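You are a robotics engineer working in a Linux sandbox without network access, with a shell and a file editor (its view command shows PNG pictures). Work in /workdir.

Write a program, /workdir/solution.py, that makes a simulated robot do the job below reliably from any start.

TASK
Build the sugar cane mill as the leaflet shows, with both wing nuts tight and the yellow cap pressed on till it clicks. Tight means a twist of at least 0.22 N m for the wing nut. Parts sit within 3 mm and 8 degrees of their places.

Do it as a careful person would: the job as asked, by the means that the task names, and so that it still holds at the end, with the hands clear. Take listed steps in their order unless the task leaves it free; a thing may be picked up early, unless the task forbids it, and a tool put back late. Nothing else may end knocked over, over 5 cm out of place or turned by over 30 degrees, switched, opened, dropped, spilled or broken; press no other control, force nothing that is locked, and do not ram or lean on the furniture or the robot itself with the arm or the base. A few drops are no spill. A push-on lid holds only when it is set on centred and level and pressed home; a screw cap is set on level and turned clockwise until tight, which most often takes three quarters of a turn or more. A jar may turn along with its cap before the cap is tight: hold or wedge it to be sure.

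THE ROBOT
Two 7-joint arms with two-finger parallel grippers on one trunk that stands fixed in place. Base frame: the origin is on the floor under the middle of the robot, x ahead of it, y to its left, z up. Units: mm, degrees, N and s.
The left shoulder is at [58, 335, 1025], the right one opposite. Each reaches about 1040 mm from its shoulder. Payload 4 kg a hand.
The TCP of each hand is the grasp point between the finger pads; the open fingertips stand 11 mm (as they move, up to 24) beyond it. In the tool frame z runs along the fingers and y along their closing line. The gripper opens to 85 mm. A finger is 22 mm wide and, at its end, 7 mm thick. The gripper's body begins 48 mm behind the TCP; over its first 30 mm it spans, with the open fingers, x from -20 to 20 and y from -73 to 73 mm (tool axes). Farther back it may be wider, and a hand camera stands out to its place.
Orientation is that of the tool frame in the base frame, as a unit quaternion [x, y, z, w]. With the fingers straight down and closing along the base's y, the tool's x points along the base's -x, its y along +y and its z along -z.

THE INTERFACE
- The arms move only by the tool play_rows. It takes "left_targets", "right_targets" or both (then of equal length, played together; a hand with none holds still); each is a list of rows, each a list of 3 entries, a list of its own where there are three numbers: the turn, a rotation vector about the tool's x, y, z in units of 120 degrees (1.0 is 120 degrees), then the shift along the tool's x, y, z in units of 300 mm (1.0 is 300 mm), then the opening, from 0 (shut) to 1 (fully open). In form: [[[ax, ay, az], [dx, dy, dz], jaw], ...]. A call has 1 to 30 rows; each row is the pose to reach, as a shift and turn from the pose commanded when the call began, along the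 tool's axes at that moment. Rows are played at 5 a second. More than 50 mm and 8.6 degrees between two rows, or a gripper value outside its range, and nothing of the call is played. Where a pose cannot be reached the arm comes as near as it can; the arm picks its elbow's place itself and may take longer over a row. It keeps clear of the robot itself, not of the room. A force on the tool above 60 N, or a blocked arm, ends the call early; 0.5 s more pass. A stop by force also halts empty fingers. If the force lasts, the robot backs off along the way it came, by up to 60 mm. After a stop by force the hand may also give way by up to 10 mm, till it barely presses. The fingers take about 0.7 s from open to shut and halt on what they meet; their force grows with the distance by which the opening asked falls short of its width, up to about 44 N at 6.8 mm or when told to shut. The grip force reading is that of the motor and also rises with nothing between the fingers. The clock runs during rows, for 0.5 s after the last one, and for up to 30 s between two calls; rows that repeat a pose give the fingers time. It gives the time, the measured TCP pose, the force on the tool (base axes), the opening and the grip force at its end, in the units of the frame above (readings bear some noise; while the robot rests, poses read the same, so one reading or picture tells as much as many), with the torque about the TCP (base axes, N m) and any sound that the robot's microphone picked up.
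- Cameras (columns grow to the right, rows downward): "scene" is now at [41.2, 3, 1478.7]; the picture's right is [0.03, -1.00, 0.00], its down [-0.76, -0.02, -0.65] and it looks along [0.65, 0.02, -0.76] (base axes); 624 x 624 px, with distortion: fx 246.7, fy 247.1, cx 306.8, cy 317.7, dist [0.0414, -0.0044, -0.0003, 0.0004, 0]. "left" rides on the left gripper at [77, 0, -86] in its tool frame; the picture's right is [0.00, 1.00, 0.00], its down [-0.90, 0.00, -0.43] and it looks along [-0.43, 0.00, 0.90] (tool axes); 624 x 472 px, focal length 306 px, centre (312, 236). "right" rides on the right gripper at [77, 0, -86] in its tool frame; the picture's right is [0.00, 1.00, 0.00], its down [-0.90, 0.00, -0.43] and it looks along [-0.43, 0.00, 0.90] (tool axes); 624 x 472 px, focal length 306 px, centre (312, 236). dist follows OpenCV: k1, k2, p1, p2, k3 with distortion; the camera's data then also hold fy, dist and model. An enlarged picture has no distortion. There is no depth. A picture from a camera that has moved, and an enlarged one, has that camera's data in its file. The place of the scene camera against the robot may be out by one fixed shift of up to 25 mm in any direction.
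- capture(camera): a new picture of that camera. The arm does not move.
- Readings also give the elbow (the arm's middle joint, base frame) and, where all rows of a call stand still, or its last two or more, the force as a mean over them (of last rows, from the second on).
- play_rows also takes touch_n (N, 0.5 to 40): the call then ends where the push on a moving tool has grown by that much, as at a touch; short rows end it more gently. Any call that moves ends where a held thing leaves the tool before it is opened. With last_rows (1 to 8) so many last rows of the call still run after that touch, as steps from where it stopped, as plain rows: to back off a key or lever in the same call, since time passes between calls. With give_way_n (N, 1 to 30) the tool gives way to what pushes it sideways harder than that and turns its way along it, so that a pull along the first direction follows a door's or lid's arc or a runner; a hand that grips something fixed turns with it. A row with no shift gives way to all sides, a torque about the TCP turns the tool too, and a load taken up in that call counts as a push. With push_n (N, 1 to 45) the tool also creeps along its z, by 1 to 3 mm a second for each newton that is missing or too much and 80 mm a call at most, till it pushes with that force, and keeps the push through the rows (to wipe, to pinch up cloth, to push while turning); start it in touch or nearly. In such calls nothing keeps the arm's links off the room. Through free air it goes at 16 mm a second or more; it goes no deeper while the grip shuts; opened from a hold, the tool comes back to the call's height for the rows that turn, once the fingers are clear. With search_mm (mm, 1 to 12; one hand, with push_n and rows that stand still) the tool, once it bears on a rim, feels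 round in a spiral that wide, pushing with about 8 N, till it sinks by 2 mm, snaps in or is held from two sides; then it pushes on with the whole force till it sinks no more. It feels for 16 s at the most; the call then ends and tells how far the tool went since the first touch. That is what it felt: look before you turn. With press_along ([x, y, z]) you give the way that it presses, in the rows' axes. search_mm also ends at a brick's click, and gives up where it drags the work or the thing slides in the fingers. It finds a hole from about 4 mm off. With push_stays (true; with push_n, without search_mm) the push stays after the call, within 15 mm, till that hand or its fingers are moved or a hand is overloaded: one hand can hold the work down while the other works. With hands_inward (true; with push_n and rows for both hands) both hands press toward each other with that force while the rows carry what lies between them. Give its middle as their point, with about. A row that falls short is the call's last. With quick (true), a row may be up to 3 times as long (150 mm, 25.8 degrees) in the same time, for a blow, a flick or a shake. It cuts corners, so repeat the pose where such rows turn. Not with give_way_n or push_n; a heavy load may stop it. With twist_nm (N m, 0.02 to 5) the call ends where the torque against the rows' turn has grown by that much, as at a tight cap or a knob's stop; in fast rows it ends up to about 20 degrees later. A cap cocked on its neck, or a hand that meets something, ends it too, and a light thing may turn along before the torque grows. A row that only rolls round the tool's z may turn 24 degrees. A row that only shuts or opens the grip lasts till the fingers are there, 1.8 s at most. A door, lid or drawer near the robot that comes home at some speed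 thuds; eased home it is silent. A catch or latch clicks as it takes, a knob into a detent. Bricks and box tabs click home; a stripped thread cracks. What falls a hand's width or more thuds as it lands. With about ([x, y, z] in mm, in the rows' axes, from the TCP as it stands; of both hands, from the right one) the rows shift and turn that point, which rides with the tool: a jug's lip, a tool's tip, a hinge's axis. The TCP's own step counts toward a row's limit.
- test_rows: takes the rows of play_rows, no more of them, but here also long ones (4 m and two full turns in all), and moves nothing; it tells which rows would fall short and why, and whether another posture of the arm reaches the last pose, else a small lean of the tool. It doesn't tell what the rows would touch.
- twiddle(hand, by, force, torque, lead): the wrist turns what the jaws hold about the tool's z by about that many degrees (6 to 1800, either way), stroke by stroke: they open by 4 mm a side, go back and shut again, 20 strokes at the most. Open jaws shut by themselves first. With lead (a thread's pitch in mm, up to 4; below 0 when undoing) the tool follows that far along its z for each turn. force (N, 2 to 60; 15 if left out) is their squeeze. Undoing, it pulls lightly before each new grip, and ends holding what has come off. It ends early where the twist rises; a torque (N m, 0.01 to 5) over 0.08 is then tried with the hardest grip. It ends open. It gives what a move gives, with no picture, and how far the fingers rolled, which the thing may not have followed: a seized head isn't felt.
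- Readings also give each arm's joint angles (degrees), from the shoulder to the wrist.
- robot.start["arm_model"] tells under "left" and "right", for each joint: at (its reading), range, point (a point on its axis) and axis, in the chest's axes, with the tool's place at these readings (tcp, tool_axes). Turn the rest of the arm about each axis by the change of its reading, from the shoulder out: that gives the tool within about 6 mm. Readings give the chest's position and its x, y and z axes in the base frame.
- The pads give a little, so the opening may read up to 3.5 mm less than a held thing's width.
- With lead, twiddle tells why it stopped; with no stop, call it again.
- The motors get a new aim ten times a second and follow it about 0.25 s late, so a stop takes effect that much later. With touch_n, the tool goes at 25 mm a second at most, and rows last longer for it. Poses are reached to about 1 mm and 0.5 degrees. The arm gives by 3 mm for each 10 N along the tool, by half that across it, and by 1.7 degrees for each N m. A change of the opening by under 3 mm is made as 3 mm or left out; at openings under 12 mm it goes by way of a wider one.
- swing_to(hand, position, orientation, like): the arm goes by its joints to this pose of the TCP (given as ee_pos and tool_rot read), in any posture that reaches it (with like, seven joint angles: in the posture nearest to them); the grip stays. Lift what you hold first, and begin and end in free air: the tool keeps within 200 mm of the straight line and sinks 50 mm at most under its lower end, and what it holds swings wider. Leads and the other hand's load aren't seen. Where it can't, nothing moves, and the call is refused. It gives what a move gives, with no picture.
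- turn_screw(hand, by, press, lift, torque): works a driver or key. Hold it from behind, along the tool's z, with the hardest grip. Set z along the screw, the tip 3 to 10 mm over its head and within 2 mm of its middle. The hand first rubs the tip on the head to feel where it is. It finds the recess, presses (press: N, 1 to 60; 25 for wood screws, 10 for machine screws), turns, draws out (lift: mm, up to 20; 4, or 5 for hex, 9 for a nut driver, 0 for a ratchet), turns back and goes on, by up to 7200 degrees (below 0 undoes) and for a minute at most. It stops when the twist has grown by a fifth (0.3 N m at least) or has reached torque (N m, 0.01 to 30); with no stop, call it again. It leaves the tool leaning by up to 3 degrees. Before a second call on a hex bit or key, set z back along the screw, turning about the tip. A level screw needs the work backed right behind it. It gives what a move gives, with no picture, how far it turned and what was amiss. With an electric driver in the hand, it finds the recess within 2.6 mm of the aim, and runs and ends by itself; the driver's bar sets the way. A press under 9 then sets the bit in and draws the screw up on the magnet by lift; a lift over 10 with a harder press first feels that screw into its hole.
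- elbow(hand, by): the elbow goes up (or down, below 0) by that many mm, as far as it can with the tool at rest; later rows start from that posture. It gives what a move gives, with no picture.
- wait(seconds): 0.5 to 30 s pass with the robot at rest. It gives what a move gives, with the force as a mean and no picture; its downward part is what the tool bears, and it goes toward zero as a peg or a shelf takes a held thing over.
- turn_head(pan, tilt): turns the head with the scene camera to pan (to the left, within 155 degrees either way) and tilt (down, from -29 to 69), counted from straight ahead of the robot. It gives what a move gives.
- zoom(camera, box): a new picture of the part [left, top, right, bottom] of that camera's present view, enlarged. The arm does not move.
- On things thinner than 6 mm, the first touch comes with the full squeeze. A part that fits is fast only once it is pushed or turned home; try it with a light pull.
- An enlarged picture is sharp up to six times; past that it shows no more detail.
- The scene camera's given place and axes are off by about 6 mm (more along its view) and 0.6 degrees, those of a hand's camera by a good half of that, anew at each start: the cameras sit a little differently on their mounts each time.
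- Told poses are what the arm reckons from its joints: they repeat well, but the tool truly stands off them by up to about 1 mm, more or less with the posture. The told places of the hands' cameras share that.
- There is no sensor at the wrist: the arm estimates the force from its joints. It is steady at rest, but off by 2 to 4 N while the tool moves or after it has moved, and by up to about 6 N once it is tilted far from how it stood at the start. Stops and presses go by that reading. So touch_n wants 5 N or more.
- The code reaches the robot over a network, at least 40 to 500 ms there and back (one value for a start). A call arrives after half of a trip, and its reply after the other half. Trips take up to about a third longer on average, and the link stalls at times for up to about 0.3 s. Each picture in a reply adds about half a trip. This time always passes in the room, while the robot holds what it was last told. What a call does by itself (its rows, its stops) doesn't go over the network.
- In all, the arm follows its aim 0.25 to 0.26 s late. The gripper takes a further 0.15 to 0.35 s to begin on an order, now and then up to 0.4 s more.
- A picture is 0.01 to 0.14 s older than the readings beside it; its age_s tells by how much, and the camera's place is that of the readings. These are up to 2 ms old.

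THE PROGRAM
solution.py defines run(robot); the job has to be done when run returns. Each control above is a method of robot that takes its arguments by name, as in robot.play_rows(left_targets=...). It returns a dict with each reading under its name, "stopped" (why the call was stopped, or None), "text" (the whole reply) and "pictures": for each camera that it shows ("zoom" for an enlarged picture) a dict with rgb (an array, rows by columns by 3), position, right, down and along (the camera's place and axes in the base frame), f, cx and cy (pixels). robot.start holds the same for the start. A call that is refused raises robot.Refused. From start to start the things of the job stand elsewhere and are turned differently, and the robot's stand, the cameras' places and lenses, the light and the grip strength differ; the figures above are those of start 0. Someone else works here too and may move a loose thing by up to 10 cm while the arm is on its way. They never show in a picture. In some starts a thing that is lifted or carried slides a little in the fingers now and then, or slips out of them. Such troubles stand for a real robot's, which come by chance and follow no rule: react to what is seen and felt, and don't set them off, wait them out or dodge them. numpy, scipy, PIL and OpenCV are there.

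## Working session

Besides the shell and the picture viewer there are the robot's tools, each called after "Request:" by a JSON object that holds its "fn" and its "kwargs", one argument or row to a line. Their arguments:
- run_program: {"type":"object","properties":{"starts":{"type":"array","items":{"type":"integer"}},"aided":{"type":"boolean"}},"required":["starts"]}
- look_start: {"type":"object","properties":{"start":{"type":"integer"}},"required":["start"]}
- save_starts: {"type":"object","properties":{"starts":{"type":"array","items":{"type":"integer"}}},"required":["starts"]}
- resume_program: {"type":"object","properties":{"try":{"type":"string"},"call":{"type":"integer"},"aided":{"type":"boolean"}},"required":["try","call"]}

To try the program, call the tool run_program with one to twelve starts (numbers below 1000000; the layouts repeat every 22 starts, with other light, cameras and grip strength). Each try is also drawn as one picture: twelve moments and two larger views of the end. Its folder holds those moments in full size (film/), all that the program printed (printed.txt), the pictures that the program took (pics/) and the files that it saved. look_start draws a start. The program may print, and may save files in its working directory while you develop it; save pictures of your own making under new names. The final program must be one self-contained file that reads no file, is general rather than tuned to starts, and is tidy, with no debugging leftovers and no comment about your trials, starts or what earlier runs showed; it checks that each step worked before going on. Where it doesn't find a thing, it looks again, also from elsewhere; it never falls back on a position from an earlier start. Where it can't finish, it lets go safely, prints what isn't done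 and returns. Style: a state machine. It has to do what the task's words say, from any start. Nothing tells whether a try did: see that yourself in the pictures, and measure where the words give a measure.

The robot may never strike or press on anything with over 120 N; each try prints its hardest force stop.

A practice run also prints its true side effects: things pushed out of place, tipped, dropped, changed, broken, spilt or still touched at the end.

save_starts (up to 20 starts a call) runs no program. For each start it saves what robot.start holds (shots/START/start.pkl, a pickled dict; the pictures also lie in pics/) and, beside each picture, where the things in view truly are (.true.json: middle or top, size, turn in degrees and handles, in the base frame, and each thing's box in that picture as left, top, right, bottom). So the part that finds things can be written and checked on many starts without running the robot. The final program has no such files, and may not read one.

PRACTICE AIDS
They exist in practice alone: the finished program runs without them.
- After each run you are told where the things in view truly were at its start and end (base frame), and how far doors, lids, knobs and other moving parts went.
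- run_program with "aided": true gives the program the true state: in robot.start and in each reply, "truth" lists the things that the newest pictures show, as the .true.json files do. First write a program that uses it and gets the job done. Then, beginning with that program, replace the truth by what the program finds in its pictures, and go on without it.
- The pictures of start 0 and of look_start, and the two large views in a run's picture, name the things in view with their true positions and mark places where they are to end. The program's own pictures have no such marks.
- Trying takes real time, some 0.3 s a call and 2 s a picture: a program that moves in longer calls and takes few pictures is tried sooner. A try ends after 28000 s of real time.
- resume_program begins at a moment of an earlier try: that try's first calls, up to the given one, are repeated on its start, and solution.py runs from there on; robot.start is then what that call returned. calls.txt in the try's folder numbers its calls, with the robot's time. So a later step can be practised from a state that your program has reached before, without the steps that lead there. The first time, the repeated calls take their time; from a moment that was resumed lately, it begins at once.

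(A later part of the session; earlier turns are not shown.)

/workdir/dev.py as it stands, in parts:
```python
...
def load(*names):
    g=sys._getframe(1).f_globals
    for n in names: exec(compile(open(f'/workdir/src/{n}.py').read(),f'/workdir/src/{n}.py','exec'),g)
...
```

```bash
cd /workdir && python - <<'E'
import json,glob,numpy as np
for f in sorted(glob.glob('runs/038_start74/pics/*.json')):
    n=int(f.split('/')[-1][:3])
    if 60<=n<=300 or 376<=n<=410:
        d=json.load(open(f));print(f.split('/')[-1][:-5],np.round(d['position']).astype(int),np.round(d['along'],2),end=' | ')
E
echo; sed -n 70,125p runs/038_start74/calls.txt | tr '\n' ';'; echo; sed -n 335,385p runs/038_start74/calls.txt | tr '\n' ';'
```

```text
060_zoom [695  73 936] [-0.38 -0.21 -0.9 ] | 064_right [772  23 920] [-0.1 -0.  -1. ] | 069_zoom [771  22 867] [-0.1  0.  -1. ] | 071_zoom [613 168 928] [-0.09 -0.04 -1.  ] | 072_zoom [613 167 928] [-0.09 -0.04 -1.  ] | 076_zoom [670 111 916] [-0.09 -0.04 -1.  ] | 084_zoom [672 113 948] [-0.08 -0.05 -1.  ] | 093_left [640  95 935] [-0.26 -0.01 -0.96] | 094_zoom [640  95 935] [-0.26 -0.01 -0.96] | 097_zoom [639  24 935] [-0.27 -0.   -0.96] | 100_zoom [640 164 934] [-0.27 -0.   -0.96] | 107_zoom [714  60 868] [-0.45  0.18 -0.88] | 113_left [ 642   93 1040] [-0.27 -0.   -0.96] | 116_left [ 641  -18 1040] [-0.26 -0.   -0.96] | 120_left [639  93 937] [-0.27  0.   -0.96] | 121_zoom [639  93 938] [-0.27 -0.   -0.96] | 124_zoom [639  22 936] [-0.27 -0.   -0.96] | 127_zoom [639 162 937] [-0.27 -0.   -0.96] | 135_zoom [674 121 893] [-0.14 -0.11 -0.98] | 138_zoom [639 123 927] [-0.24 -0.14 -0.96] | 139_zoom [639 123 927] [-0.24 -0.14 -0.96] | 142_zoom [690 122 904] [-0.25 -0.14 -0.96] | 149_zoom [692 125 937] [-0.25 -0.14 -0.96] | 153_right [ 752 -288  899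] [-0.37 -0.22 -0.9 ] | 157_zoom [ 752 -288  845] [-0.37 -0.22 -0.9 ] | 160_zoom [680  44 915] [-0.37 -0.22 -0.9 ] | 161_zoom [680  44 914] [-0.37 -0.22 -0.9 ] | 164_zoom [702  23 893] [-0.37 -0.22 -0.9 ] | 171_zoom [705  24 926] [-0.37 -0.21 -0.91] | 177_left [649 547 975] [-0.43  0.04 -0.9 ] | 181_zoom [651 549 920] [-0.43  0.03 -0.9 ] | 184_zoom [679   4 985] [-0.43 -0.   -0.9 ] | 185_zoom [679   4 986] [-0.43 -0.   -0.91] | 188_zoom [716  40 976] [-0.43 -0.01 -0.9 ] | 193_zoom [ 715   41 1005] [-0.43 -0.01 -0.9 ] | 196_left [509 250 976] [-0.24  0.36 -0.9 ] | 201_zoom [508 250 920] [-0.24  0.36 -0.9 ] | 203_zoom [655  55 990] [-0.37  0.21 -0.9 ] | 204_zoom [655  55 991] [-0.37  0.21 -0.9 ] | 207_zoom [707  56 977] [-0.38  0.21 -0.9 ] | 212_zoom [ 706   55 1005] [-0.38  0.22 -0.9 ] | 215_left [720 180 988] [-0.21  0.16 -0.96] | 220_zoom [731 202 932] [-0.26  0.07 -0.96] | 222_zoom [614 -67 996] [-0.11  0.24 -0.96] | 223_zoom [614 -66 997] [-0.11  0.24 -0.96] | 226_zoom [664 -65 989] [-0.11  0.24 -0.96] | 231_zoom [ 664  -66 1017] [-0.12  0.24 -0.96] | 235_left [550 179 926] [-0.01  0.43 -0.9 ] | 239_zoom [549 179 872] [ 0.    0.43 -0.9 ] | 241_zoom [644  65 938] [-0.43  0.   -0.9 ] | 242_zoom [644  66 938] [-0.43 -0.   -0.9 ] | 245_zoom [673  66 930] [-0.42  0.01 -0.91] | 250_zoom [671  66 929] [-0.42  0.   -0.91] | 256_zoom [676  66 930] [-0.43  0.   -0.9 ] | 261_zoom [675  66 963] [-0.43  0.   -0.9 ] | 266_right [513  -8 903] [ 0.12 -0.25 -0.96] | 271_zoom [510 -10 849] [ 0.12 -0.26 -0.96] | 274_zoom [ 664  102 1052] [ 0.09 -0.26 -0.96] | 275_zoom [ 664  102 1052] [ 0.09 -0.26 -0.96] | 278_zoom [ 630   58 1048] [ 0.06 -0.18 -0.98] | 283_zoom [633  58 994] [ 0.04 -0.18 -0.98] | 287_zoom [ 633   58 1030] [ 0.04 -0.18 -0.98] | 293_left [710 355 888] [-0.39 -0.18 -0.9 ]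 | 297_zoom [712 357 833] [-0.39 -0.18 -0.9 ] | 299_zoom [690 116 994] [-0.41  0.1  -0.9 ] | 300_zoom [690 116 995] [-0.41  0.1  -0.9 ] | 378_zoom [ 667   84 1026] [-0.15  0.4  -0.9 ] | 381_left [799  49 910] [-0.05  0.08 -1.  ] | 385_zoom [800  50 855] [-0.05  0.08 -1.  ] | 387_zoom [553  55 871] [-0.09 -0.03 -1.  ] | 399_right [451  77 890] [ 0.37 -0.21 -0.9 ] | 403_zoom [450  77 835] [ 0.37 -0.21 -0.9 ] | 405_zoom [672 -34 996] [-0.36 -0.23 -0.9 ] | 406_zoom [672 -34 997] [-0.36 -0.23 -0.9 ] | 409_zoom [703 -39 988] [-0.37 -0.21 -0.9 ] | 
70 169.8 s play_rows;71 174.0 s play_rows;72 174.8 s play_rows;73 180.4 s play_rows;74 182.0 s play_rows;75 185.4 s play_rows;76 185.6 s capture;77 186.8 s zoom;78 188.3 s play_rows;79 190.3 s play_rows;80 190.4 s zoom;81 191.3 s play_rows;82 194.3 s play_rows;83 194.5 s zoom;84 225.9 s play_rows;85 229.4 s play_rows;86 230.7 s elbow;87 233.8 s play_rows;88 235.2 s play_rows;89 235.3 s zoom;90 237.4 s play_rows;91 238.8 s play_rows;92 240.1 s play_rows;93 242.8 s play_rows;94 242.9 s capture;95 245.8 s play_rows;96 248.1 s play_rows;97 248.2 s capture;98 279.1 s play_rows;99 281.7 s play_rows;100 281.8 s capture;101 282.9 s zoom;102 284.1 s play_rows;103 286.2 s play_rows;104 286.3 s zoom;105 287.2 s play_rows;106 290.0 s play_rows;107 290.1 s zoom;108 321.4 s play_rows;109 325.9 s play_rows;110 326.7 s play_rows;111 331.5 s play_rows;112 334.4 s play_rows;113 336.3 s play_rows;114 336.4 s zoom;115 339.2 s play_rows;116 339.4 s zoom;117 340.0 s zoom;118 342.5 s play_rows;119 343.3 s play_rows;120 343.4 s zoom;121 344.8 s play_rows;122 346.4 s play_rows;123 347.2 s play_rows;124 352.8 s play_rows;125 354.4 s play_rows;
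335 821.5 s play_rows;336 822.6 s play_rows;337 823.6 s play_rows;338 824.8 s play_rows;339 826.4 s play_rows;340 826.5 s zoom;341 828.7 s play_rows;342 831.8 s play_rows;343 831.9 s capture;344 835.7 s play_rows;345 838.9 s play_rows;346 840.3 s play_rows;347 840.4 s zoom;348 846.0 s play_rows;349 846.1 s zoom;350 847.4 s play_rows;351 848.2 s play_rows;352 850.4 s play_rows;353 851.6 s play_rows;354 853.2 s play_rows;355 854.3 s play_rows;356 859.4 s play_rows;357 860.2 s play_rows;358 866.4 s play_rows;359 867.8 s elbow;360 867.9 s capture;361 870.8 s play_rows;362 873.6 s play_rows;363 874.8 s play_rows;364 874.9 s zoom;365 882.4 s play_rows;366 882.5 s zoom;367 883.2 s zoom;368 885.0 s play_rows;369 885.8 s play_rows;370 885.9 s zoom;371 887.2 s play_rows;372 888.5 s play_rows;373 892.8 s play_rows;374 894.2 s play_rows;375 894.3 s zoom;376 901.8 s play_rows;377 903.2 s play_rows;378 909.8 s play_rows;379 911.0 s play_rows;380 912.9 s play_rows;381 913.0 s zoom;382 919.9 s play_rows;383 921.3 s play_rows;384 931.1 s play_rows;385 931.9 s play_rows;
```

```bash
cd /workdir && cat > solution.py <<'E'
def run(robot):
    print(robot.start.get("text"))
    for c in ("scene","left"):
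        robot.capture(camera=c)
E
```

```text
(no output)
```

Request:
{"fn": "resume_program", "kwargs": {
  "try": "038_start74",
  "call": 73
}}

```text
start 74: the program ran to its end; ended at 181 s after 2 calls; force stops 1, the hardest at 78 N; side effects: none; picture: runs/039_start74/film.png
truly, at the start (base frame, mm): brass bush middle [736.0, 23.0, 729.0], turned 13.0 degrees; short roller middle [675.0, 217.0, 782.0], turned 64.0 degrees; red gear wheel middle [762.0, -452.0, 731.0], turned -37.0 degrees; brass bush middle [689.0, -326.0, 729.0], turned 103.0 degrees; long drive roller middle [574.0, 556.0, 796.0], turned 176.0 degrees; red gear wheel middle [492.0, -274.0, 731.0], turned -49.0 degrees; brass bush middle [745.0, -297.0, 729.0], turned -110.0 degrees; short roller middle [465.0, 314.0, 782.0], turned -102.0 degrees; red gear wheel middle [687.0, -220.0, 731.0], turned 92.0 degrees; cane guide middle [550.0, 257.0, 759.0], turned 0.0 degrees; top beam middle [527.0, -36.0, 728.0], turned 97.0 degrees; mill crank middle [714.0, -97.0, 755.0], turned 83.0 degrees; wing nut middle [780.0, 81.0, 730.0], turned 93.0 degrees; wing nut middle [642.0, 325.0, 730.0], turned -126.0 degrees; yellow shaft cap middle [633.0, -379.0, 728.0], turned -166.0 degrees; wooden roller holder middle [550.0, 367.0, 731.0], turned -90.0 degrees
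truly, at the end (base frame, mm): brass bush middle [640.0, 94.0, 761.0], turned 43.0 degrees; short roller middle [675.0, 217.0, 782.0], turned 64.0 degrees; red gear wheel middle [762.0, -452.0, 731.0], turned -37.0 degrees; brass bush middle [689.0, -326.0, 729.0], turned 103.0 degrees; long drive roller middle [574.0, 556.0, 796.0], turned 176.0 degrees; red gear wheel middle [492.0, -274.0, 731.0], turned -49.0 degrees; brass bush middle [640.0, 40.0, 760.0], turned -110.0 degrees; short roller middle [465.0, 314.0, 782.0], turned -102.0 degrees; red gear wheel middle [687.0, -220.0, 731.0], turned 92.0 degrees; cane guide middle [550.0, 257.0, 759.0], turned 0.0 degrees; top beam middle [527.0, -36.0, 728.0], turned 97.0 degrees; mill crank middle [714.0, -97.0, 755.0], turned 83.0 degrees; wing nut middle [780.0, 81.0, 730.0], turned 93.0 degrees; wing nut middle [642.0, 325.0, 730.0], turned -126.0 degrees; yellow shaft cap middle [633.0, -379.0, 728.0], turned -166.0 degrees; wooden roller holder middle [550.0, 367.0, 731.0], turned -90.0 degrees
time: 180.4
left_ee_pos: [628.4, 152.9, 884.5]
left_tool_rot: [0.919, 0.383, 0.033, -0.082]
left_wrist_force: [-1.6, 2.1, 5.7]
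left_ft_torque: [0.39, 0.9, 0.15]
left_grip_width: 1.2
left_gripper_force: 2.8
left_joint angles: [21.6, 49.5, -0.8, 60.8, 10.4, 74.0, -70.8]
left_elbow: [359.1, 217.1, 1298.0]
right_ee_pos: [458.6, -360.2, 1005.5]
right_tool_rot: [0.999, -0.038, -0.002, 0.0]
right_wrist_force: [0.5, -1.1, -2.2]
right_ft_torque: [0.12, 0.11, -0.13]
right_grip_width: 40.0
right_gripper_force: 0.0
right_joint angles: [-5.0, 15.0, -0.6, 96.7, 0.1, 68.5, 0.1]
right_elbow: [168.0, -344.8, 1431.0]
left joints allow a turn about the tool's z of: [270.0, -130.0]
chest position: [-0.1, 0.2, 1024.8]
chest axes: [[1.0, -0.0001, 0.0002], [0.0001, 1.0, 0.0], [-0.0002, 0.0, 1.0]]
head pan, tilt: [4.8, 50.1]
stops so far: 1, the hardest at 78 N
stopped in row 25 (left hand): the force on the tool passed its limit at 78 N (the readings are from after the stop); the commanded pose is now the measured one
```

```bash
cd /workdir && cp final_c.py solution.py && ls runs/039_start74/pics runs/039_start74/film; python - <<'E'
from PIL import Image
import glob
fs=sorted(glob.glob('runs/039_start74/pics/*.png'))
print(fs)
ims=[Image.open(f).convert('RGB') for f in fs[-2:]]
W=sum(i.width for i in ims);o=Image.new('RGB',(W,624));x=0
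for i in ims:o.paste(i,(x,0));x+=i.width
o.save('v/s74.png')
E
cat src/f_bench.py | sed -n 1,120p
```

```text
runs/039_start74/film:
00_0s.png
01_21s.png
02_27s.png
03_40s.png
04_87s.png
05_103s.png
06_111s.png
07_126s.png
08_144s.png
09_164s.png
10_174s.png
11_181s.png

runs/039_start74/pics:
092_scene.json
092_scene.png
093_left.json
093_left.png
['runs/039_start74/pics/092_scene.png', 'runs/039_start74/pics/093_left.png']


# ------------------------------------------------------------------ what stands on the bench

ROLLERS = (LONG_ROLLER, SHORT_ROLLER)
PARTS = (BUSH, LONG_ROLLER, SHORT_ROLLER, GUIDE, BEAM, NUT, GEAR, CRANK, CAP)


class Thing:
    """A thing at its last seen pose; `seat` is its place in the mill once it is mounted.
    It is `doubtful` when it may have tumbled, until it has been looked at from several sides."""

    def __init__(self, kind, place):
        self.kind, self.pose, self.seat, self.doubtful = kind, place, None, True
        if kind is BEAM and place[2, 2] < 0:  # it is the same either side up
            self.pose = place @ shift(z=kind.height) @ turn("x", 180)

    @property
    def middle(self):
        return apply(self.pose, self.kind.middle)

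    @property
    def points(self):
        return apply(self.pose, self.kind.hull.points)

    @property
    def top(self):
        """The spot on it that fingertips meet when they come down over its middle."""
        centre, skin = apply(self.pose, self.kind.centre), apply(self.pose, self.kind.skin)
        return np.r_[centre[:2], skin[np.hypot(*(skin - centre)[:, :2].T) < 11, 2].max()]

    @property
    def body(self):
        return self.kind.shape, self.pose


class Bench:
    """The mill's base, the leaflet, the things that have been found so far, and those that have gone since."""

    def __init__(self, mill):
        self.mill, self.fixtures, self.things, self.lost = mill, [], [], []

    @property
    def level(self):
        return self.mill[2, 3] - DECK

    def loose(self, kind=None):
        return [thing for thing in self.things if thing.seat is None and kind in (None, thing.kind)]

    def missing(self):
        return [kind for kind in PARTS + (HOLDER,) if sum(thing.kind is kind for thing in self.things) < kind.count]

    def alike(self, kind):
        """The kinds that a loose thing of this colour may be."""
        return [other for other in PARTS if other.colour == kind.colour
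                and sum(thing.kind is other for thing in self.mounted()) < other.count]

    def add(self, thing):
        """Notes a thing.  If that makes one too many of its kind, an earlier one must be of a like kind that is missing."""
        self.things.append(thing)
        if sum(other.kind is thing.kind for other in self.things) > thing.kind.count:
            earlier = self.loose(thing.kind)[0]
            earlier.kind = next((kind for kind in self.alike(thing.kind) if kind in self.missing()), thing.kind)
        return thing

    def forget(self, thing):
        if thing in self.things:
            self.things.remove(thing)
            self.lost.append(thing)

    def astray(self, thing):
        """Whether a thing has fallen over, or onto something."""
        return lean_of(thing.pose) > 4 or thing.pose[2, 3] > self.level + 10

    def on_stud(self, thing, seat):
        """Whether a thing is a nut that already sits on the stud of this seat."""
        off = inv(self.mill @ seat.pose) @ thing.pose
        return thing.kind is NUT and lean_of(off) < 8 and math.dist(off[:3, 3], 4 * UP) < 7.5

    def bodies(self, *without):
        return [(BASE.shape, self.mill)] + self.fixtures + [thing.body for thing in self.things if thing not in without]

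    def mounted(self):
        return [thing for thing in self.things if thing.seat]

    def part_at(self, y, *kinds):
        return next(thing for thing in self.mounted() if thing.kind in kinds and thing.seat.y == y)

    def site(self, seat):
        """What stands round a seat, as one shape in the seat's frame.  The rollers may lean, so they are no guide for the beam."""
        shape, back = Shape(1.0), inv(self.mill @ seat.pose)
        parts = [(BASE.shape, self.mill)] + [thing.body for thing in self.mounted()]
        for part, place in parts if seat.step else [holder.body for holder in self.loose(HOLDER)]:
            shape.include(part, back @ place, seat.span * (seat.kind is not BEAM or part is BASE.shape))
        return shape

    def holds(self, points, margin=0.0):
        local = apply(inv(self.mill), points)[..., :2]
        return np.all((local > BENCH.min(0) + margin) & (local < BENCH.max(0) - margin), -1)

    def maps(self, view, bodies, on_top=False):
        """The colour maps of the bench, without these bodies; `on_top` keeps what lies on them and is of another colour."""
        margin = 2.5 * view.scale(view.ground(view.size / 2, self.level))
        covered, table = cover(view, bodies + view.blockers, margin), self.holds(view.ground(view.pixels, self.level))
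        maps = colour_maps(view, table & ~covered)
        unseen = ~(table | self.holds(view.ground(view.pixels, self.level + 40)))
        unseen |= cover(view, view.blockers + self.fixtures * on_top, margin)
        hidden = {colour: cover(view, bodies, margin, [colour]) if on_top else covered.copy() for colour in COLOURS}
        hidden["pale"] |= ~cover(view, bodies, -margin, ["green", "wood"]) | cover(view, bodies, margin, [None])
        if on_top:
            hidden["wood"] &= ~cover(view, [holder.body for holder in self.loose(HOLDER)], margin) | (maps["dark"] < 0.5)
        return {colour: np.where(unseen | hidden[colour], np.float32(UNSEEN), maps[colour]) for colour in COLOURS}

    def share_seen(self, view, thing):
        points = apply(thing.pose, thing.kind.skin[::1 + len(thing.kind.skin) // 80])
        return np.mean(view.shows(view.project(points)) & view.unhidden(points, self.bodies(thing)))

    def relief(self, *without, roaming=0):
        """The relief without these things; `roaming` allows for loose ones having strayed that far, and for missing ones."""
        solids = [apply(place, solid.points) for shape, place in self.bodies(*without) for solid in shape.solids]
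```

View /workdir/v/s74.png

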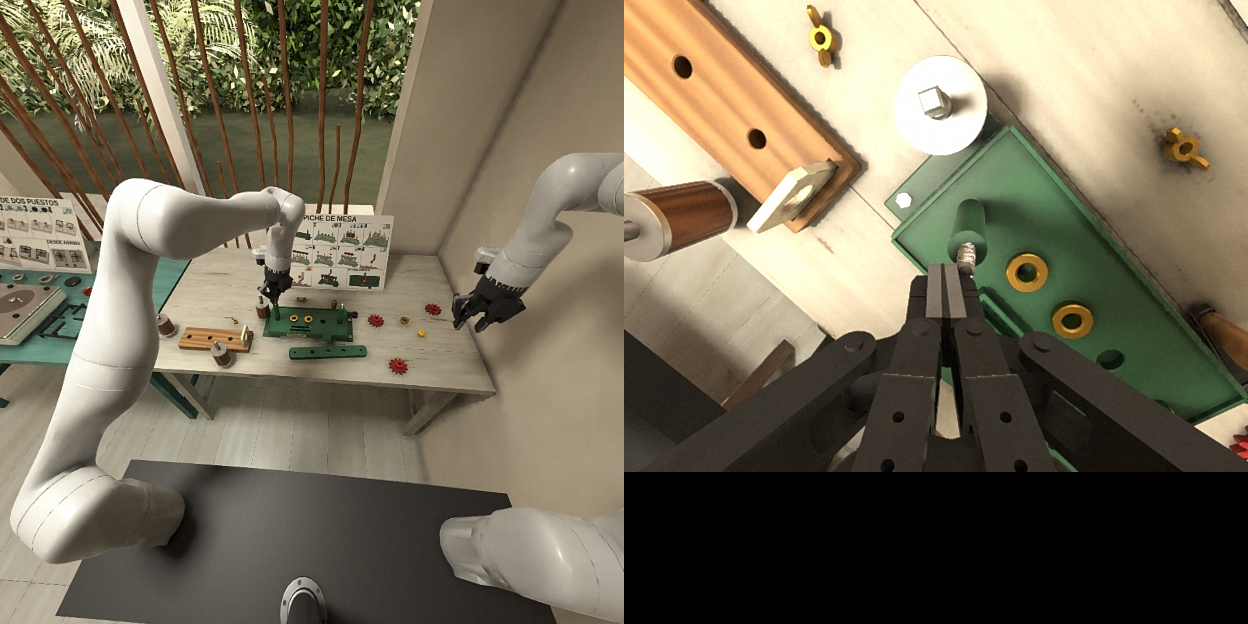

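```bash
cd /workdir && grep -n "def hand_skin" -B3 -A22 src/*.py; grep -n "def fingertip" -A6 src/*.py; grep -n "def finger_shape" -B2 -A16 src/*.py; sed -n 118,132p src/f_bench.py; grep -n "travel(\|\.cross(arm\|opening=" src/[a-j]_*.py | cut -c1-170
```

```text
src/b_models.py-60-
src/b_models.py-61-
src/b_models.py-62-@functools.lru_cache(maxsize=None)
src/b_models.py:63:def hand_skin(opening):
src/b_models.py-64-    fingers = finger_shape(opening).solids
src/b_models.py-65-    return np.vstack([WRIST_SKIN] + [solid.skin(pitch) for solid, pitch in zip(fingers, (4, 6, 9, 9, 10) * 2)])
src/b_models.py-66-
src/b_models.py-67-
src/b_models.py-68-# ------------------------------------------------------------------ the kit
src/b_models.py-69-# The mill's frame: the origin is the middle hole of the deck, x points to the back, y to the left.
src/b_models.py-70-
src/b_models.py-71-DECK, USUAL_DECK = 40.0, 760.0
src/b_models.py-72-SHAFTS = (0.0, 54.0, -54.0)
src/b_models.py-73-POSTS = (116.0, -116.0)
src/b_models.py-74-SLOT, SLOT_RIM = (-42.0, 27.0), 13.8
src/b_models.py-75-BEAM_SEAT, BEAM_TOP, STUD_TOP, PITCH = 80.0, 96.0, 105.0, 1.25
src/b_models.py-76-HOLDER_HOLES, HOLDER_SLOT = (-97.3, -22.6, 52.0), shift(110, 0, 4) @ turn("z", 90)
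src/b_models.py-77-
src/b_models.py-78-
src/b_models.py-79-def base_shape():
src/b_models.py-80-    shape = Shape(1.0, "green")
src/b_models.py-81-    shape.block(corners(-60.2, 60.2, -143, 143, -DECK, 0))
src/b_models.py-82-    shape.block(corners(-58, 58, -168, 168, -DECK, -DECK + 9))
src/b_models.py-83-    shape.block(corners(-84, -60, -85, -55, -3, 0))
src/b_models.py-84-    for y in SHAFTS:
src/b_models.py-85-        shape.ring(11.5, 0, shift(0, y))
src/b_models.py:9:def fingertip(opening):
src/b_models.py-10-    """How far the fingertips stand beyond the TCP; they swing on a parallelogram."""
src/b_models.py-11-    return np.sqrt(57.5 ** 2 - (opening / 2 - 5.7) ** 2) - 33.0
src/b_models.py-12-
src/b_models.py-13-
src/b_models.py-14-def pad_shape(opening):
src/b_models.py-15-    """The finger pads, whose edges show the hand's camera where it sits."""
src/b_models.py-30-
src/b_models.py-31-@functools.lru_cache(maxsize=None)
src/b_models.py:32:def finger_shape(opening):
src/b_models.py-33-    shape, half, tip = Shape(1.0), opening / 2, fingertip(opening)
src/b_models.py-34-    for side in (-1, 1):
src/b_models.py-35-        for boxes in ([(x, half, half + 6.7, tip - 38, tip - back) for x, back in ((6.5, 0), (9.7, 1.3), (11, 4.5))],
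src/b_models.py-36-                      [(7.5, half + 5, half + 13.5, tip - 40, tip - 6.5)],
src/b_models.py-37-                      [(13.5, half + 1, half + 32, tip - 58, tip - 46), (9, half + 6, half + 14, tip - 34, tip - 33)],
src/b_models.py-38-                      [(19.5, half + 0.5, half + 15, tip - 52, tip - 37), (19.5, 6, 20, -85, -75)],
src/b_models.py-39-                      [(13.5, half + 18, half + 32, tip - 58, tip - 44), (13.5, 50, 68, -88, -74)]):
src/b_models.py-40-            shape.block(np.vstack([corners(-x, x, side * y0, side * y1, z0, z1) for x, y0, y1, z0, z1 in boxes]))
src/b_models.py-41-    return shape
src/b_models.py-42-
src/b_models.py-43-
src/b_models.py-44-def wrist_shape():
src/b_models.py-45-    """The palm, the cameras and the last links of the arm."""
src/b_models.py-46-    shape = Shape(1.0)
src/b_models.py-47-    shape.block(np.r_[corners(-20, 20, -24, 24, -52, -48), at_height(circle(40, 12), -90), at_height(circle(44, 12), -150)])
src/b_models.py-48-    shape.block(corners(-58, -28, -22, 22, -128, -72))
    def relief(self, *without, roaming=0):
        """The relief without these things; `roaming` allows for loose ones having strayed that far, and for missing ones."""
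        solids = [apply(place, solid.points) for shape, place in self.bodies(*without) for solid in shape.solids]
        for thing in self.loose() if roaming else ():
            if thing not in without:
                solids.append(np.vstack([thing.points + step for step in at_height(circle(roaming, 8), 0)]))
        for kind in self.missing() if roaming else ():
            solids.append(apply(self.mill, at_height(BENCH, kind.height - DECK)))
        return Relief(self.mill, solids)

    def fit(self, view, kind, place, others, reach):
        """Fits a thing that keeps resting as it does."""
        swing = 2 + 60 * reach / kind.radius
        if kind.outline != kind.period and not kind.outline and place[2, 2] > 0.99:
            swing = kind.period / 2
src/e_motion.py:148:    def play(self, poses, opening=None, **options):
src/e_motion.py:164:    def run(self, poses, opening=None):
src/e_motion.py:173:    def glide(self, *goals, opening=None, step=36.0):
src/e_motion.py:177:    def follow(self, stops, relief, step, opening=None, before=(), after=()):
src/h_scout.py:20:        self.travel(arm, self.homes[arm])
src/h_scout.py:33:    def travel(self, arm, goal, opening=None):
src/h_scout.py:38:            self.cross(arm, aloft)
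src/h_scout.py:40:        self.cross(arm, goal, opening)
src/h_scout.py:42:    def cross(self, arm, goal, opening=None):
src/h_scout.py:69:                    self.travel(arm, tool, FULL_OPENING)
src/h_scout.py:87:                            self.travel(arm, tool)
src/h_scout.py:110:    def poke(self, point, opening=0, ways=(0 * UP,)):
src/h_scout.py:114:        self.travel(arm, shift(z=12) @ tool, opening)
src/i_load.py:81:    def let_go(self, opening=None):
src/j_job.py:109:        self.scout.travel(arm, self.plan.hover, min(self.plan.pick.opening + 24, FULL_OPENING))
src/j_job.py:139:            arm.glide(plan.hover, opening=pick.opening)
src/j_job.py:142:            self.scout.travel(arm, plan.hover, pick.opening)
src/j_job.py:339:        arm.glide(shift(z=HOVER) @ touch, opening=round(load.grip.width) + 20)
src/j_job.py:350:                self.scout.travel(arm, other)
```

```bash
cd /workdir && cat runs/038_start69/printed.txt; python - <<'E'
import json,glob,numpy as np
for f in sorted(glob.glob('runs/038_start69/pics/*.json')):
    n=int(f.split('/')[-1][:3])
    if 215<=n<=345:
        d=json.load(open(f));print(f.split('/')[-1][:-5],np.round(d['position']).astype(int),end=' | ')
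E
```

```text
Trying again: the fingers did not get hold of the bush.
Trying again: the top beam is not clearly seen in the fingers.
Trying again: there is no place to put the top beam down.
Trying again: stopped in row 6 (right hand): the held thing left the tool; the commanded pose is now the measured one.
215_zoom [645  18 937] | 216_zoom [645  18 937] | 219_zoom [675  19 928] | 224_zoom [675  19 958] | 231_right [780 -26 917] | 235_zoom [779 -27 863] | 238_zoom [ 698  -54 1062] | 245_right [ 699  -66 1042] | 249_right [ 690   -5 1085] | 250_zoom [ 690   -5 1085] | 253_zoom [ 691 -143 1084] | 256_zoom [ 690  134 1086] | 273_left [ 730    2 1035] | 276_left [ 716   -1 1069] | 277_zoom [ 716   -1 1069] | 280_zoom [ 716 -138 1069] | 283_zoom [ 716  139 1069] | 290_zoom [768 -42 854] | 292_zoom [ 669  -10 1054] | 293_zoom [ 669  -10 1054] | 296_zoom [ 632  -48 1048] | 299_zoom [ 636  -48 1007] | 303_zoom [ 640  -66 1043] | 309_zoom [638 -66 989] | 313_zoom [ 639  -66 1021] | 316_left [592 457 889] | 320_zoom [590 456 832] | 323_zoom [697 109 993] | 324_zoom [697 109 993] | 327_zoom [715  87 985] | 332_zoom [598  41 974] | 337_zoom [599  42 969] | 343_zoom [599  42 970] | 
```

```bash
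cd /workdir && python - <<'E'
from PIL import Image
fs=['235_zoom','238_zoom','245_right','249_right','273_left','276_left']
o=Image.new('RGB',(3*520,2*394))
for k,f in enumerate(fs):
    o.paste(Image.open(f'runs/038_start69/pics/{f}.png').convert('RGB').resize((520,394)),(k%3*520,k//3*394))
o.save('v/s69.png')
E
sed -n 265,285p src/g_plan.py; sed -n 1,107p src/g_plan.py; sed -n 195,240p runs/038_start69/calls.txt | tr '\n' ';'
```

```text
                found += [(crowding + reach / 4 + distance / 120 + askew, distance * way)] * (distance > 10)
        ways = [way for _, way in sorted(found, key=lambda entry: entry[0])]
        best = sorted(ways[:40], key=lambda way: not holds(self.arms, relief, kind, pose(way) @ thing.pose, HOVER, True))
        return best + ways[40:]

    def refuge(self, arm, thing, held, origin):
        """The tool's pose that puts down what an arm holds, however it sits in the fingers: in a free place, or at `origin`."""
        kind, relief = thing.kind, self.bench.relief(thing)
        opening = round(arm.opening) + 10
        as_held = pose(-thing.middle * [1, 1, 0] - thing.points[:, 2].min() * UP) @ thing.pose
        stops = self.stops(thing, sorted(kind.rests, key=lean_of) + [as_held], thing.middle)
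        for stop in itertools.chain(stops, [origin]):
            tools = [stop @ turn("z", angle) @ inv(held) for angle in range(0, 360, kind.outline or 15)]
            for tool in sorted(tools, key=arm.strain):
                if (arm.strain(tool) < (np.inf if stop is origin else 4) and abs(tool[2, 1]) < 0.25
                        and relief.hand_rise(tool, opening, 4) < (3 if stop is origin else 0)
                        and route(arm, relief, np.r_[hand_skin(opening), apply(held, kind.skin)], arm.pose, tool)):
                    return tool
        return None


# ------------------------------------------------------------------ grips, seats and plans

ALL_ROUND, BOTH_WAYS, END_ON = range(0, 360, 15), (0, 180), (90, 270)
SKEWED = (0, 15, 30, 150, 165, 180, 195, 210, 330, 345)
TILTS = (0, 10, 20, 30, 45, 60, 75, 90, 120, 135, 150, 180, -10, -20, -30, -45, -60, -90, -120, -135, -150)
SIDEWAYS = (45, 60, 75, 90, 105, 120, 135, -45, -60, -75, -90, -105, -120, -135)
HOVER = 55.0


class Grip:
    """Fingers across the point (x, 0, z) of a part, their tips `depth` past it and within the heights `room`.
    A grip without `room` is for a part on its side; with a `twist` it closes along the part's axis."""

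    def __init__(self, z, width, depth, room, headings=ALL_ROUND, tilts=TILTS, rolls=(0,), x=0.0, twist=0, cost=0.0, mounts=True):
        self.point, self.width, self.depth, self.room, self.twist = np.array([x, 0.0, z]), width, depth, room, twist
        self.ways, self.cost, self.mounts = list(itertools.product(tilts, headings, rolls)), cost, mounts

    @functools.lru_cache(maxsize=None)
    def tool(self, tilt, heading, roll=0):
        """The tool's pose in the part's frame; on a shallow part a leaning pad takes it near its lower corner."""
        if not self.room:
            upright, limit = 90 * np.sign(tilt), self.depth
        elif abs(tilt) > 90:
            upright, limit = 180 * np.sign(tilt), self.room[1] - self.point[2]
        else:
            upright, limit = 0, self.point[2] - self.room[0]
        tip, half = fingertip(self.width), self.width / 2 + 6.7
        aside = np.clip((tilt - upright) / 9, -5, 5) if self.depth < 7 or not self.room else 0.0
        tool = hand_pose(self.point, heading, tilt, roll) @ turn("z", self.twist) @ shift(aside, 0, self.depth - tip)
        down = hand_pose(self.point, heading, upright)[:3, 2]
        reach = np.max((apply(tool, corners(-6.5, 6.5, -half, half, tip - 30, tip - 4.5)) - self.point) @ down) + 4.5
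        return pose(min(0.0, limit - reach) * down) @ tool


def spare(*where, cost, **how):
    """A grip that only serves to move or turn a part."""
    return Grip(*where, cost=cost, mounts=False, **how)


def end_grips(z, width, depth, headings=ALL_ROUND):
    return [spare(z, width, depth, None, headings, (90,), twist=twist, cost=10.0) for twist in (90, -90)]


ROLLER_GRIPS = [Grip(95, 14, 6, (88.5, 120), tilts=(0, 10, 20, 30, -10, -20)),
                Grip(55, 50, 12, (25, 80), tilts=(30,) + SIDEWAYS, cost=2.0),
                Grip(72, 50, 9, (25, 90), tilts=(30,) + SIDEWAYS, cost=4.0),
                spare(32, 50, 9, (15, 80), tilts=SIDEWAYS, cost=6.0),
                spare(98, 14, 10, (88.5, 120), tilts=SIDEWAYS, cost=14.0),
                spare(6, 14, 10, (-20, 13.7), tilts=SIDEWAYS, cost=20.0), *end_grips(51.1, 71, -9.5)]
BEAM_TILTS = (0, 10, 20, 30, 40, -10, -20, -30)
GRIPS = {BUSH: [Grip(14.5, 30, 3.2, (11.3, 17.3)), spare(14.5, 30, 7, (2, 17.3), tilts=SIDEWAYS, cost=-1.0),
                spare(4.5, 20, 3.5, (0, 8), tilts=(135, 150, 180, -135, -150), cost=4.0), *end_grips(9.5, 19, 3)],
         LONG_ROLLER: ROLLER_GRIPS,
         SHORT_ROLLER: ROLLER_GRIPS,
         GUIDE: [Grip(44, 64, 1.5, (20, 68), END_ON), Grip(60, 8, 12, (30, 68), BOTH_WAYS, cost=4.0),
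                 *end_grips(35, 70, 2.5, END_ON)],
         BEAM: [Grip(8, 42, 6, (1.5, 14), BOTH_WAYS, BEAM_TILTS, (0, 6, -6, 12, -12), x, cost=abs(x) / 10) for x in (0, 30, -30)],
         NUT: [Grip(6, 18, 4.3, (1.7, 18.3), SKEWED), spare(14, 40, 7, (3, 18.3), END_ON, cost=3.0),
               spare(14, 39, 7.8, None, [way + skew for way in END_ON for skew in (14, 21, -14, -21)], SIDEWAYS, cost=3.0)]
         + [spare(16, 4, 3.3, (12.7, 18.3), BOTH_WAYS, x=x, cost=6.0) for x in (15, -15)],
         GEAR: [Grip(16, 26, 4.5, (11.5, 20.3)), spare(5, 59, 3.5, (1.5, 20), range(15, 360, 30), cost=5.0), *end_grips(11, 22, 5)],
         CRANK: [Grip(8, 26, 6.3, (1.7, 14), SKEWED), spare(56, 22, 9, (30, 68), x=88, cost=3.0), *end_grips(8, 16, 6)],
         CAP: [Grip(8, 24, 5, (3, 15.3)), *end_grips(8.5, 17, 6)]}


class Seat:
    """A place in the mill, or (step 0) in the holder.  A part is clear of it `entry` mm higher up, and fits it
    every `period` degrees.  The edges within `span` mm of it show a camera where it is."""

    def __init__(self, step, kind, place, entry, period, span, tilts=(-20, 90)):
        self.step, self.kind, self.pose, self.entry = step, kind, place, entry
        self.period, self.span, self.tilts = period, span, tilts
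        self.y, self.keyed = place[1, 3], kind in (GEAR, CRANK)


def leaflet_seats():
    across = turn("z", 90)
    meshing = {y: shift(0, y) @ turn("z", 15 * bool(y)) for y in SHAFTS}
    return ([Seat(2, BUSH, shift(0, y, -10), 10, 15, 75) for y in SHAFTS]
            + [Seat(3, SHORT_ROLLER if y else LONG_ROLLER, shift(z=-6.6) @ meshing[y], 15.6, 90, 55) for y in SHAFTS]
            + [Seat(4, GUIDE, shift(*SLOT) @ across, SLOT_RIM, 180, 60),
               Seat(5, BEAM, shift(z=BEAM_SEAT) @ across, 65.6, 180, 135)]
            + [Seat(6, NUT, shift(0, y, BEAM_TOP), STUD_TOP - BEAM_TOP, 15, 30, tilts=(0, 0)) for y in POSTS]
            + [Seat(7.5 if y else 7, GEAR, shift(z=BEAM_TOP) @ meshing[y], 21.4 if y else 49.6, 90, 18) for y in SHAFTS]
            + [Seat(8, CRANK, shift(z=118), 27.6, 360, 18),
               Seat(9, CAP, shift(z=135.6), 10, 15, 18)])


class Hold:
    """A way for an arm to have its fingers round a part at some place."""

    def __init__(self, arm, grip, way, tool, opening, cost):
        self.arm, self.grip, self.tool, self.opening, self.cost = arm, grip, tool, opening, cost
        self.tilt, self.heading, self.roll = way


def holds(arms, relief, kind, place, lift, picking):
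    """All holds that are in reach, also `lift` mm higher up, and leave the open fingers room.
    The fingers may take a fallen part a little higher up than its grip says, or a little to one side."""
    found, fallen = [], lean_of(place) > 4
    gaps = ((16, 5, 0), (16, 3, 0.6), (11, 2, 2), (8, 1, 5), (6, 0, 12)) if picking else ((10, 4, 0), (10, 2, 1.5), (7, 1, 4))
    asides = (0, 4, -4) if picking and fallen else (0,)
    fits = sorted((tightness + abs(aside), gap, margin, aside) for gap, margin, tightness in gaps for aside in asides)
    for grip in GRIPS[kind]:
        for way in grip.ways:
195 492.1 s play_rows;196 493.9 s elbow;197 494.4 s capture;198 499.0 s play_rows;199 502.3 s play_rows;200 504.5 s play_rows;201 504.9 s zoom;202 509.4 s play_rows;203 509.8 s zoom;204 512.5 s play_rows;205 519.6 s play_rows;206 522.9 s play_rows;207 524.3 s play_rows;208 526.5 s play_rows;209 531.2 s play_rows;210 531.6 s capture;211 535.5 s play_rows;212 537.7 s play_rows;213 538.0 s capture;214 540.3 s zoom;215 541.6 s play_rows;216 544.1 s play_rows;217 544.6 s zoom;218 545.9 s play_rows;219 549.4 s play_rows;220 549.7 s zoom;221 581.0 s play_rows;222 587.1 s play_rows;223 589.3 s play_rows;224 590.4 s play_rows;225 592.9 s play_rows;226 594.6 s play_rows;227 595.7 s play_rows;228 597.7 s play_rows;229 598.8 s play_rows;230 600.0 s elbow;231 604.2 s play_rows;232 606.7 s play_rows;233 607.9 s play_rows;234 613.5 s play_rows;235 614.0 s capture;236 616.7 s play_rows;237 618.6 s play_rows;238 619.0 s capture;239 621.1 s zoom;240 622.3 s play_rows;
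```

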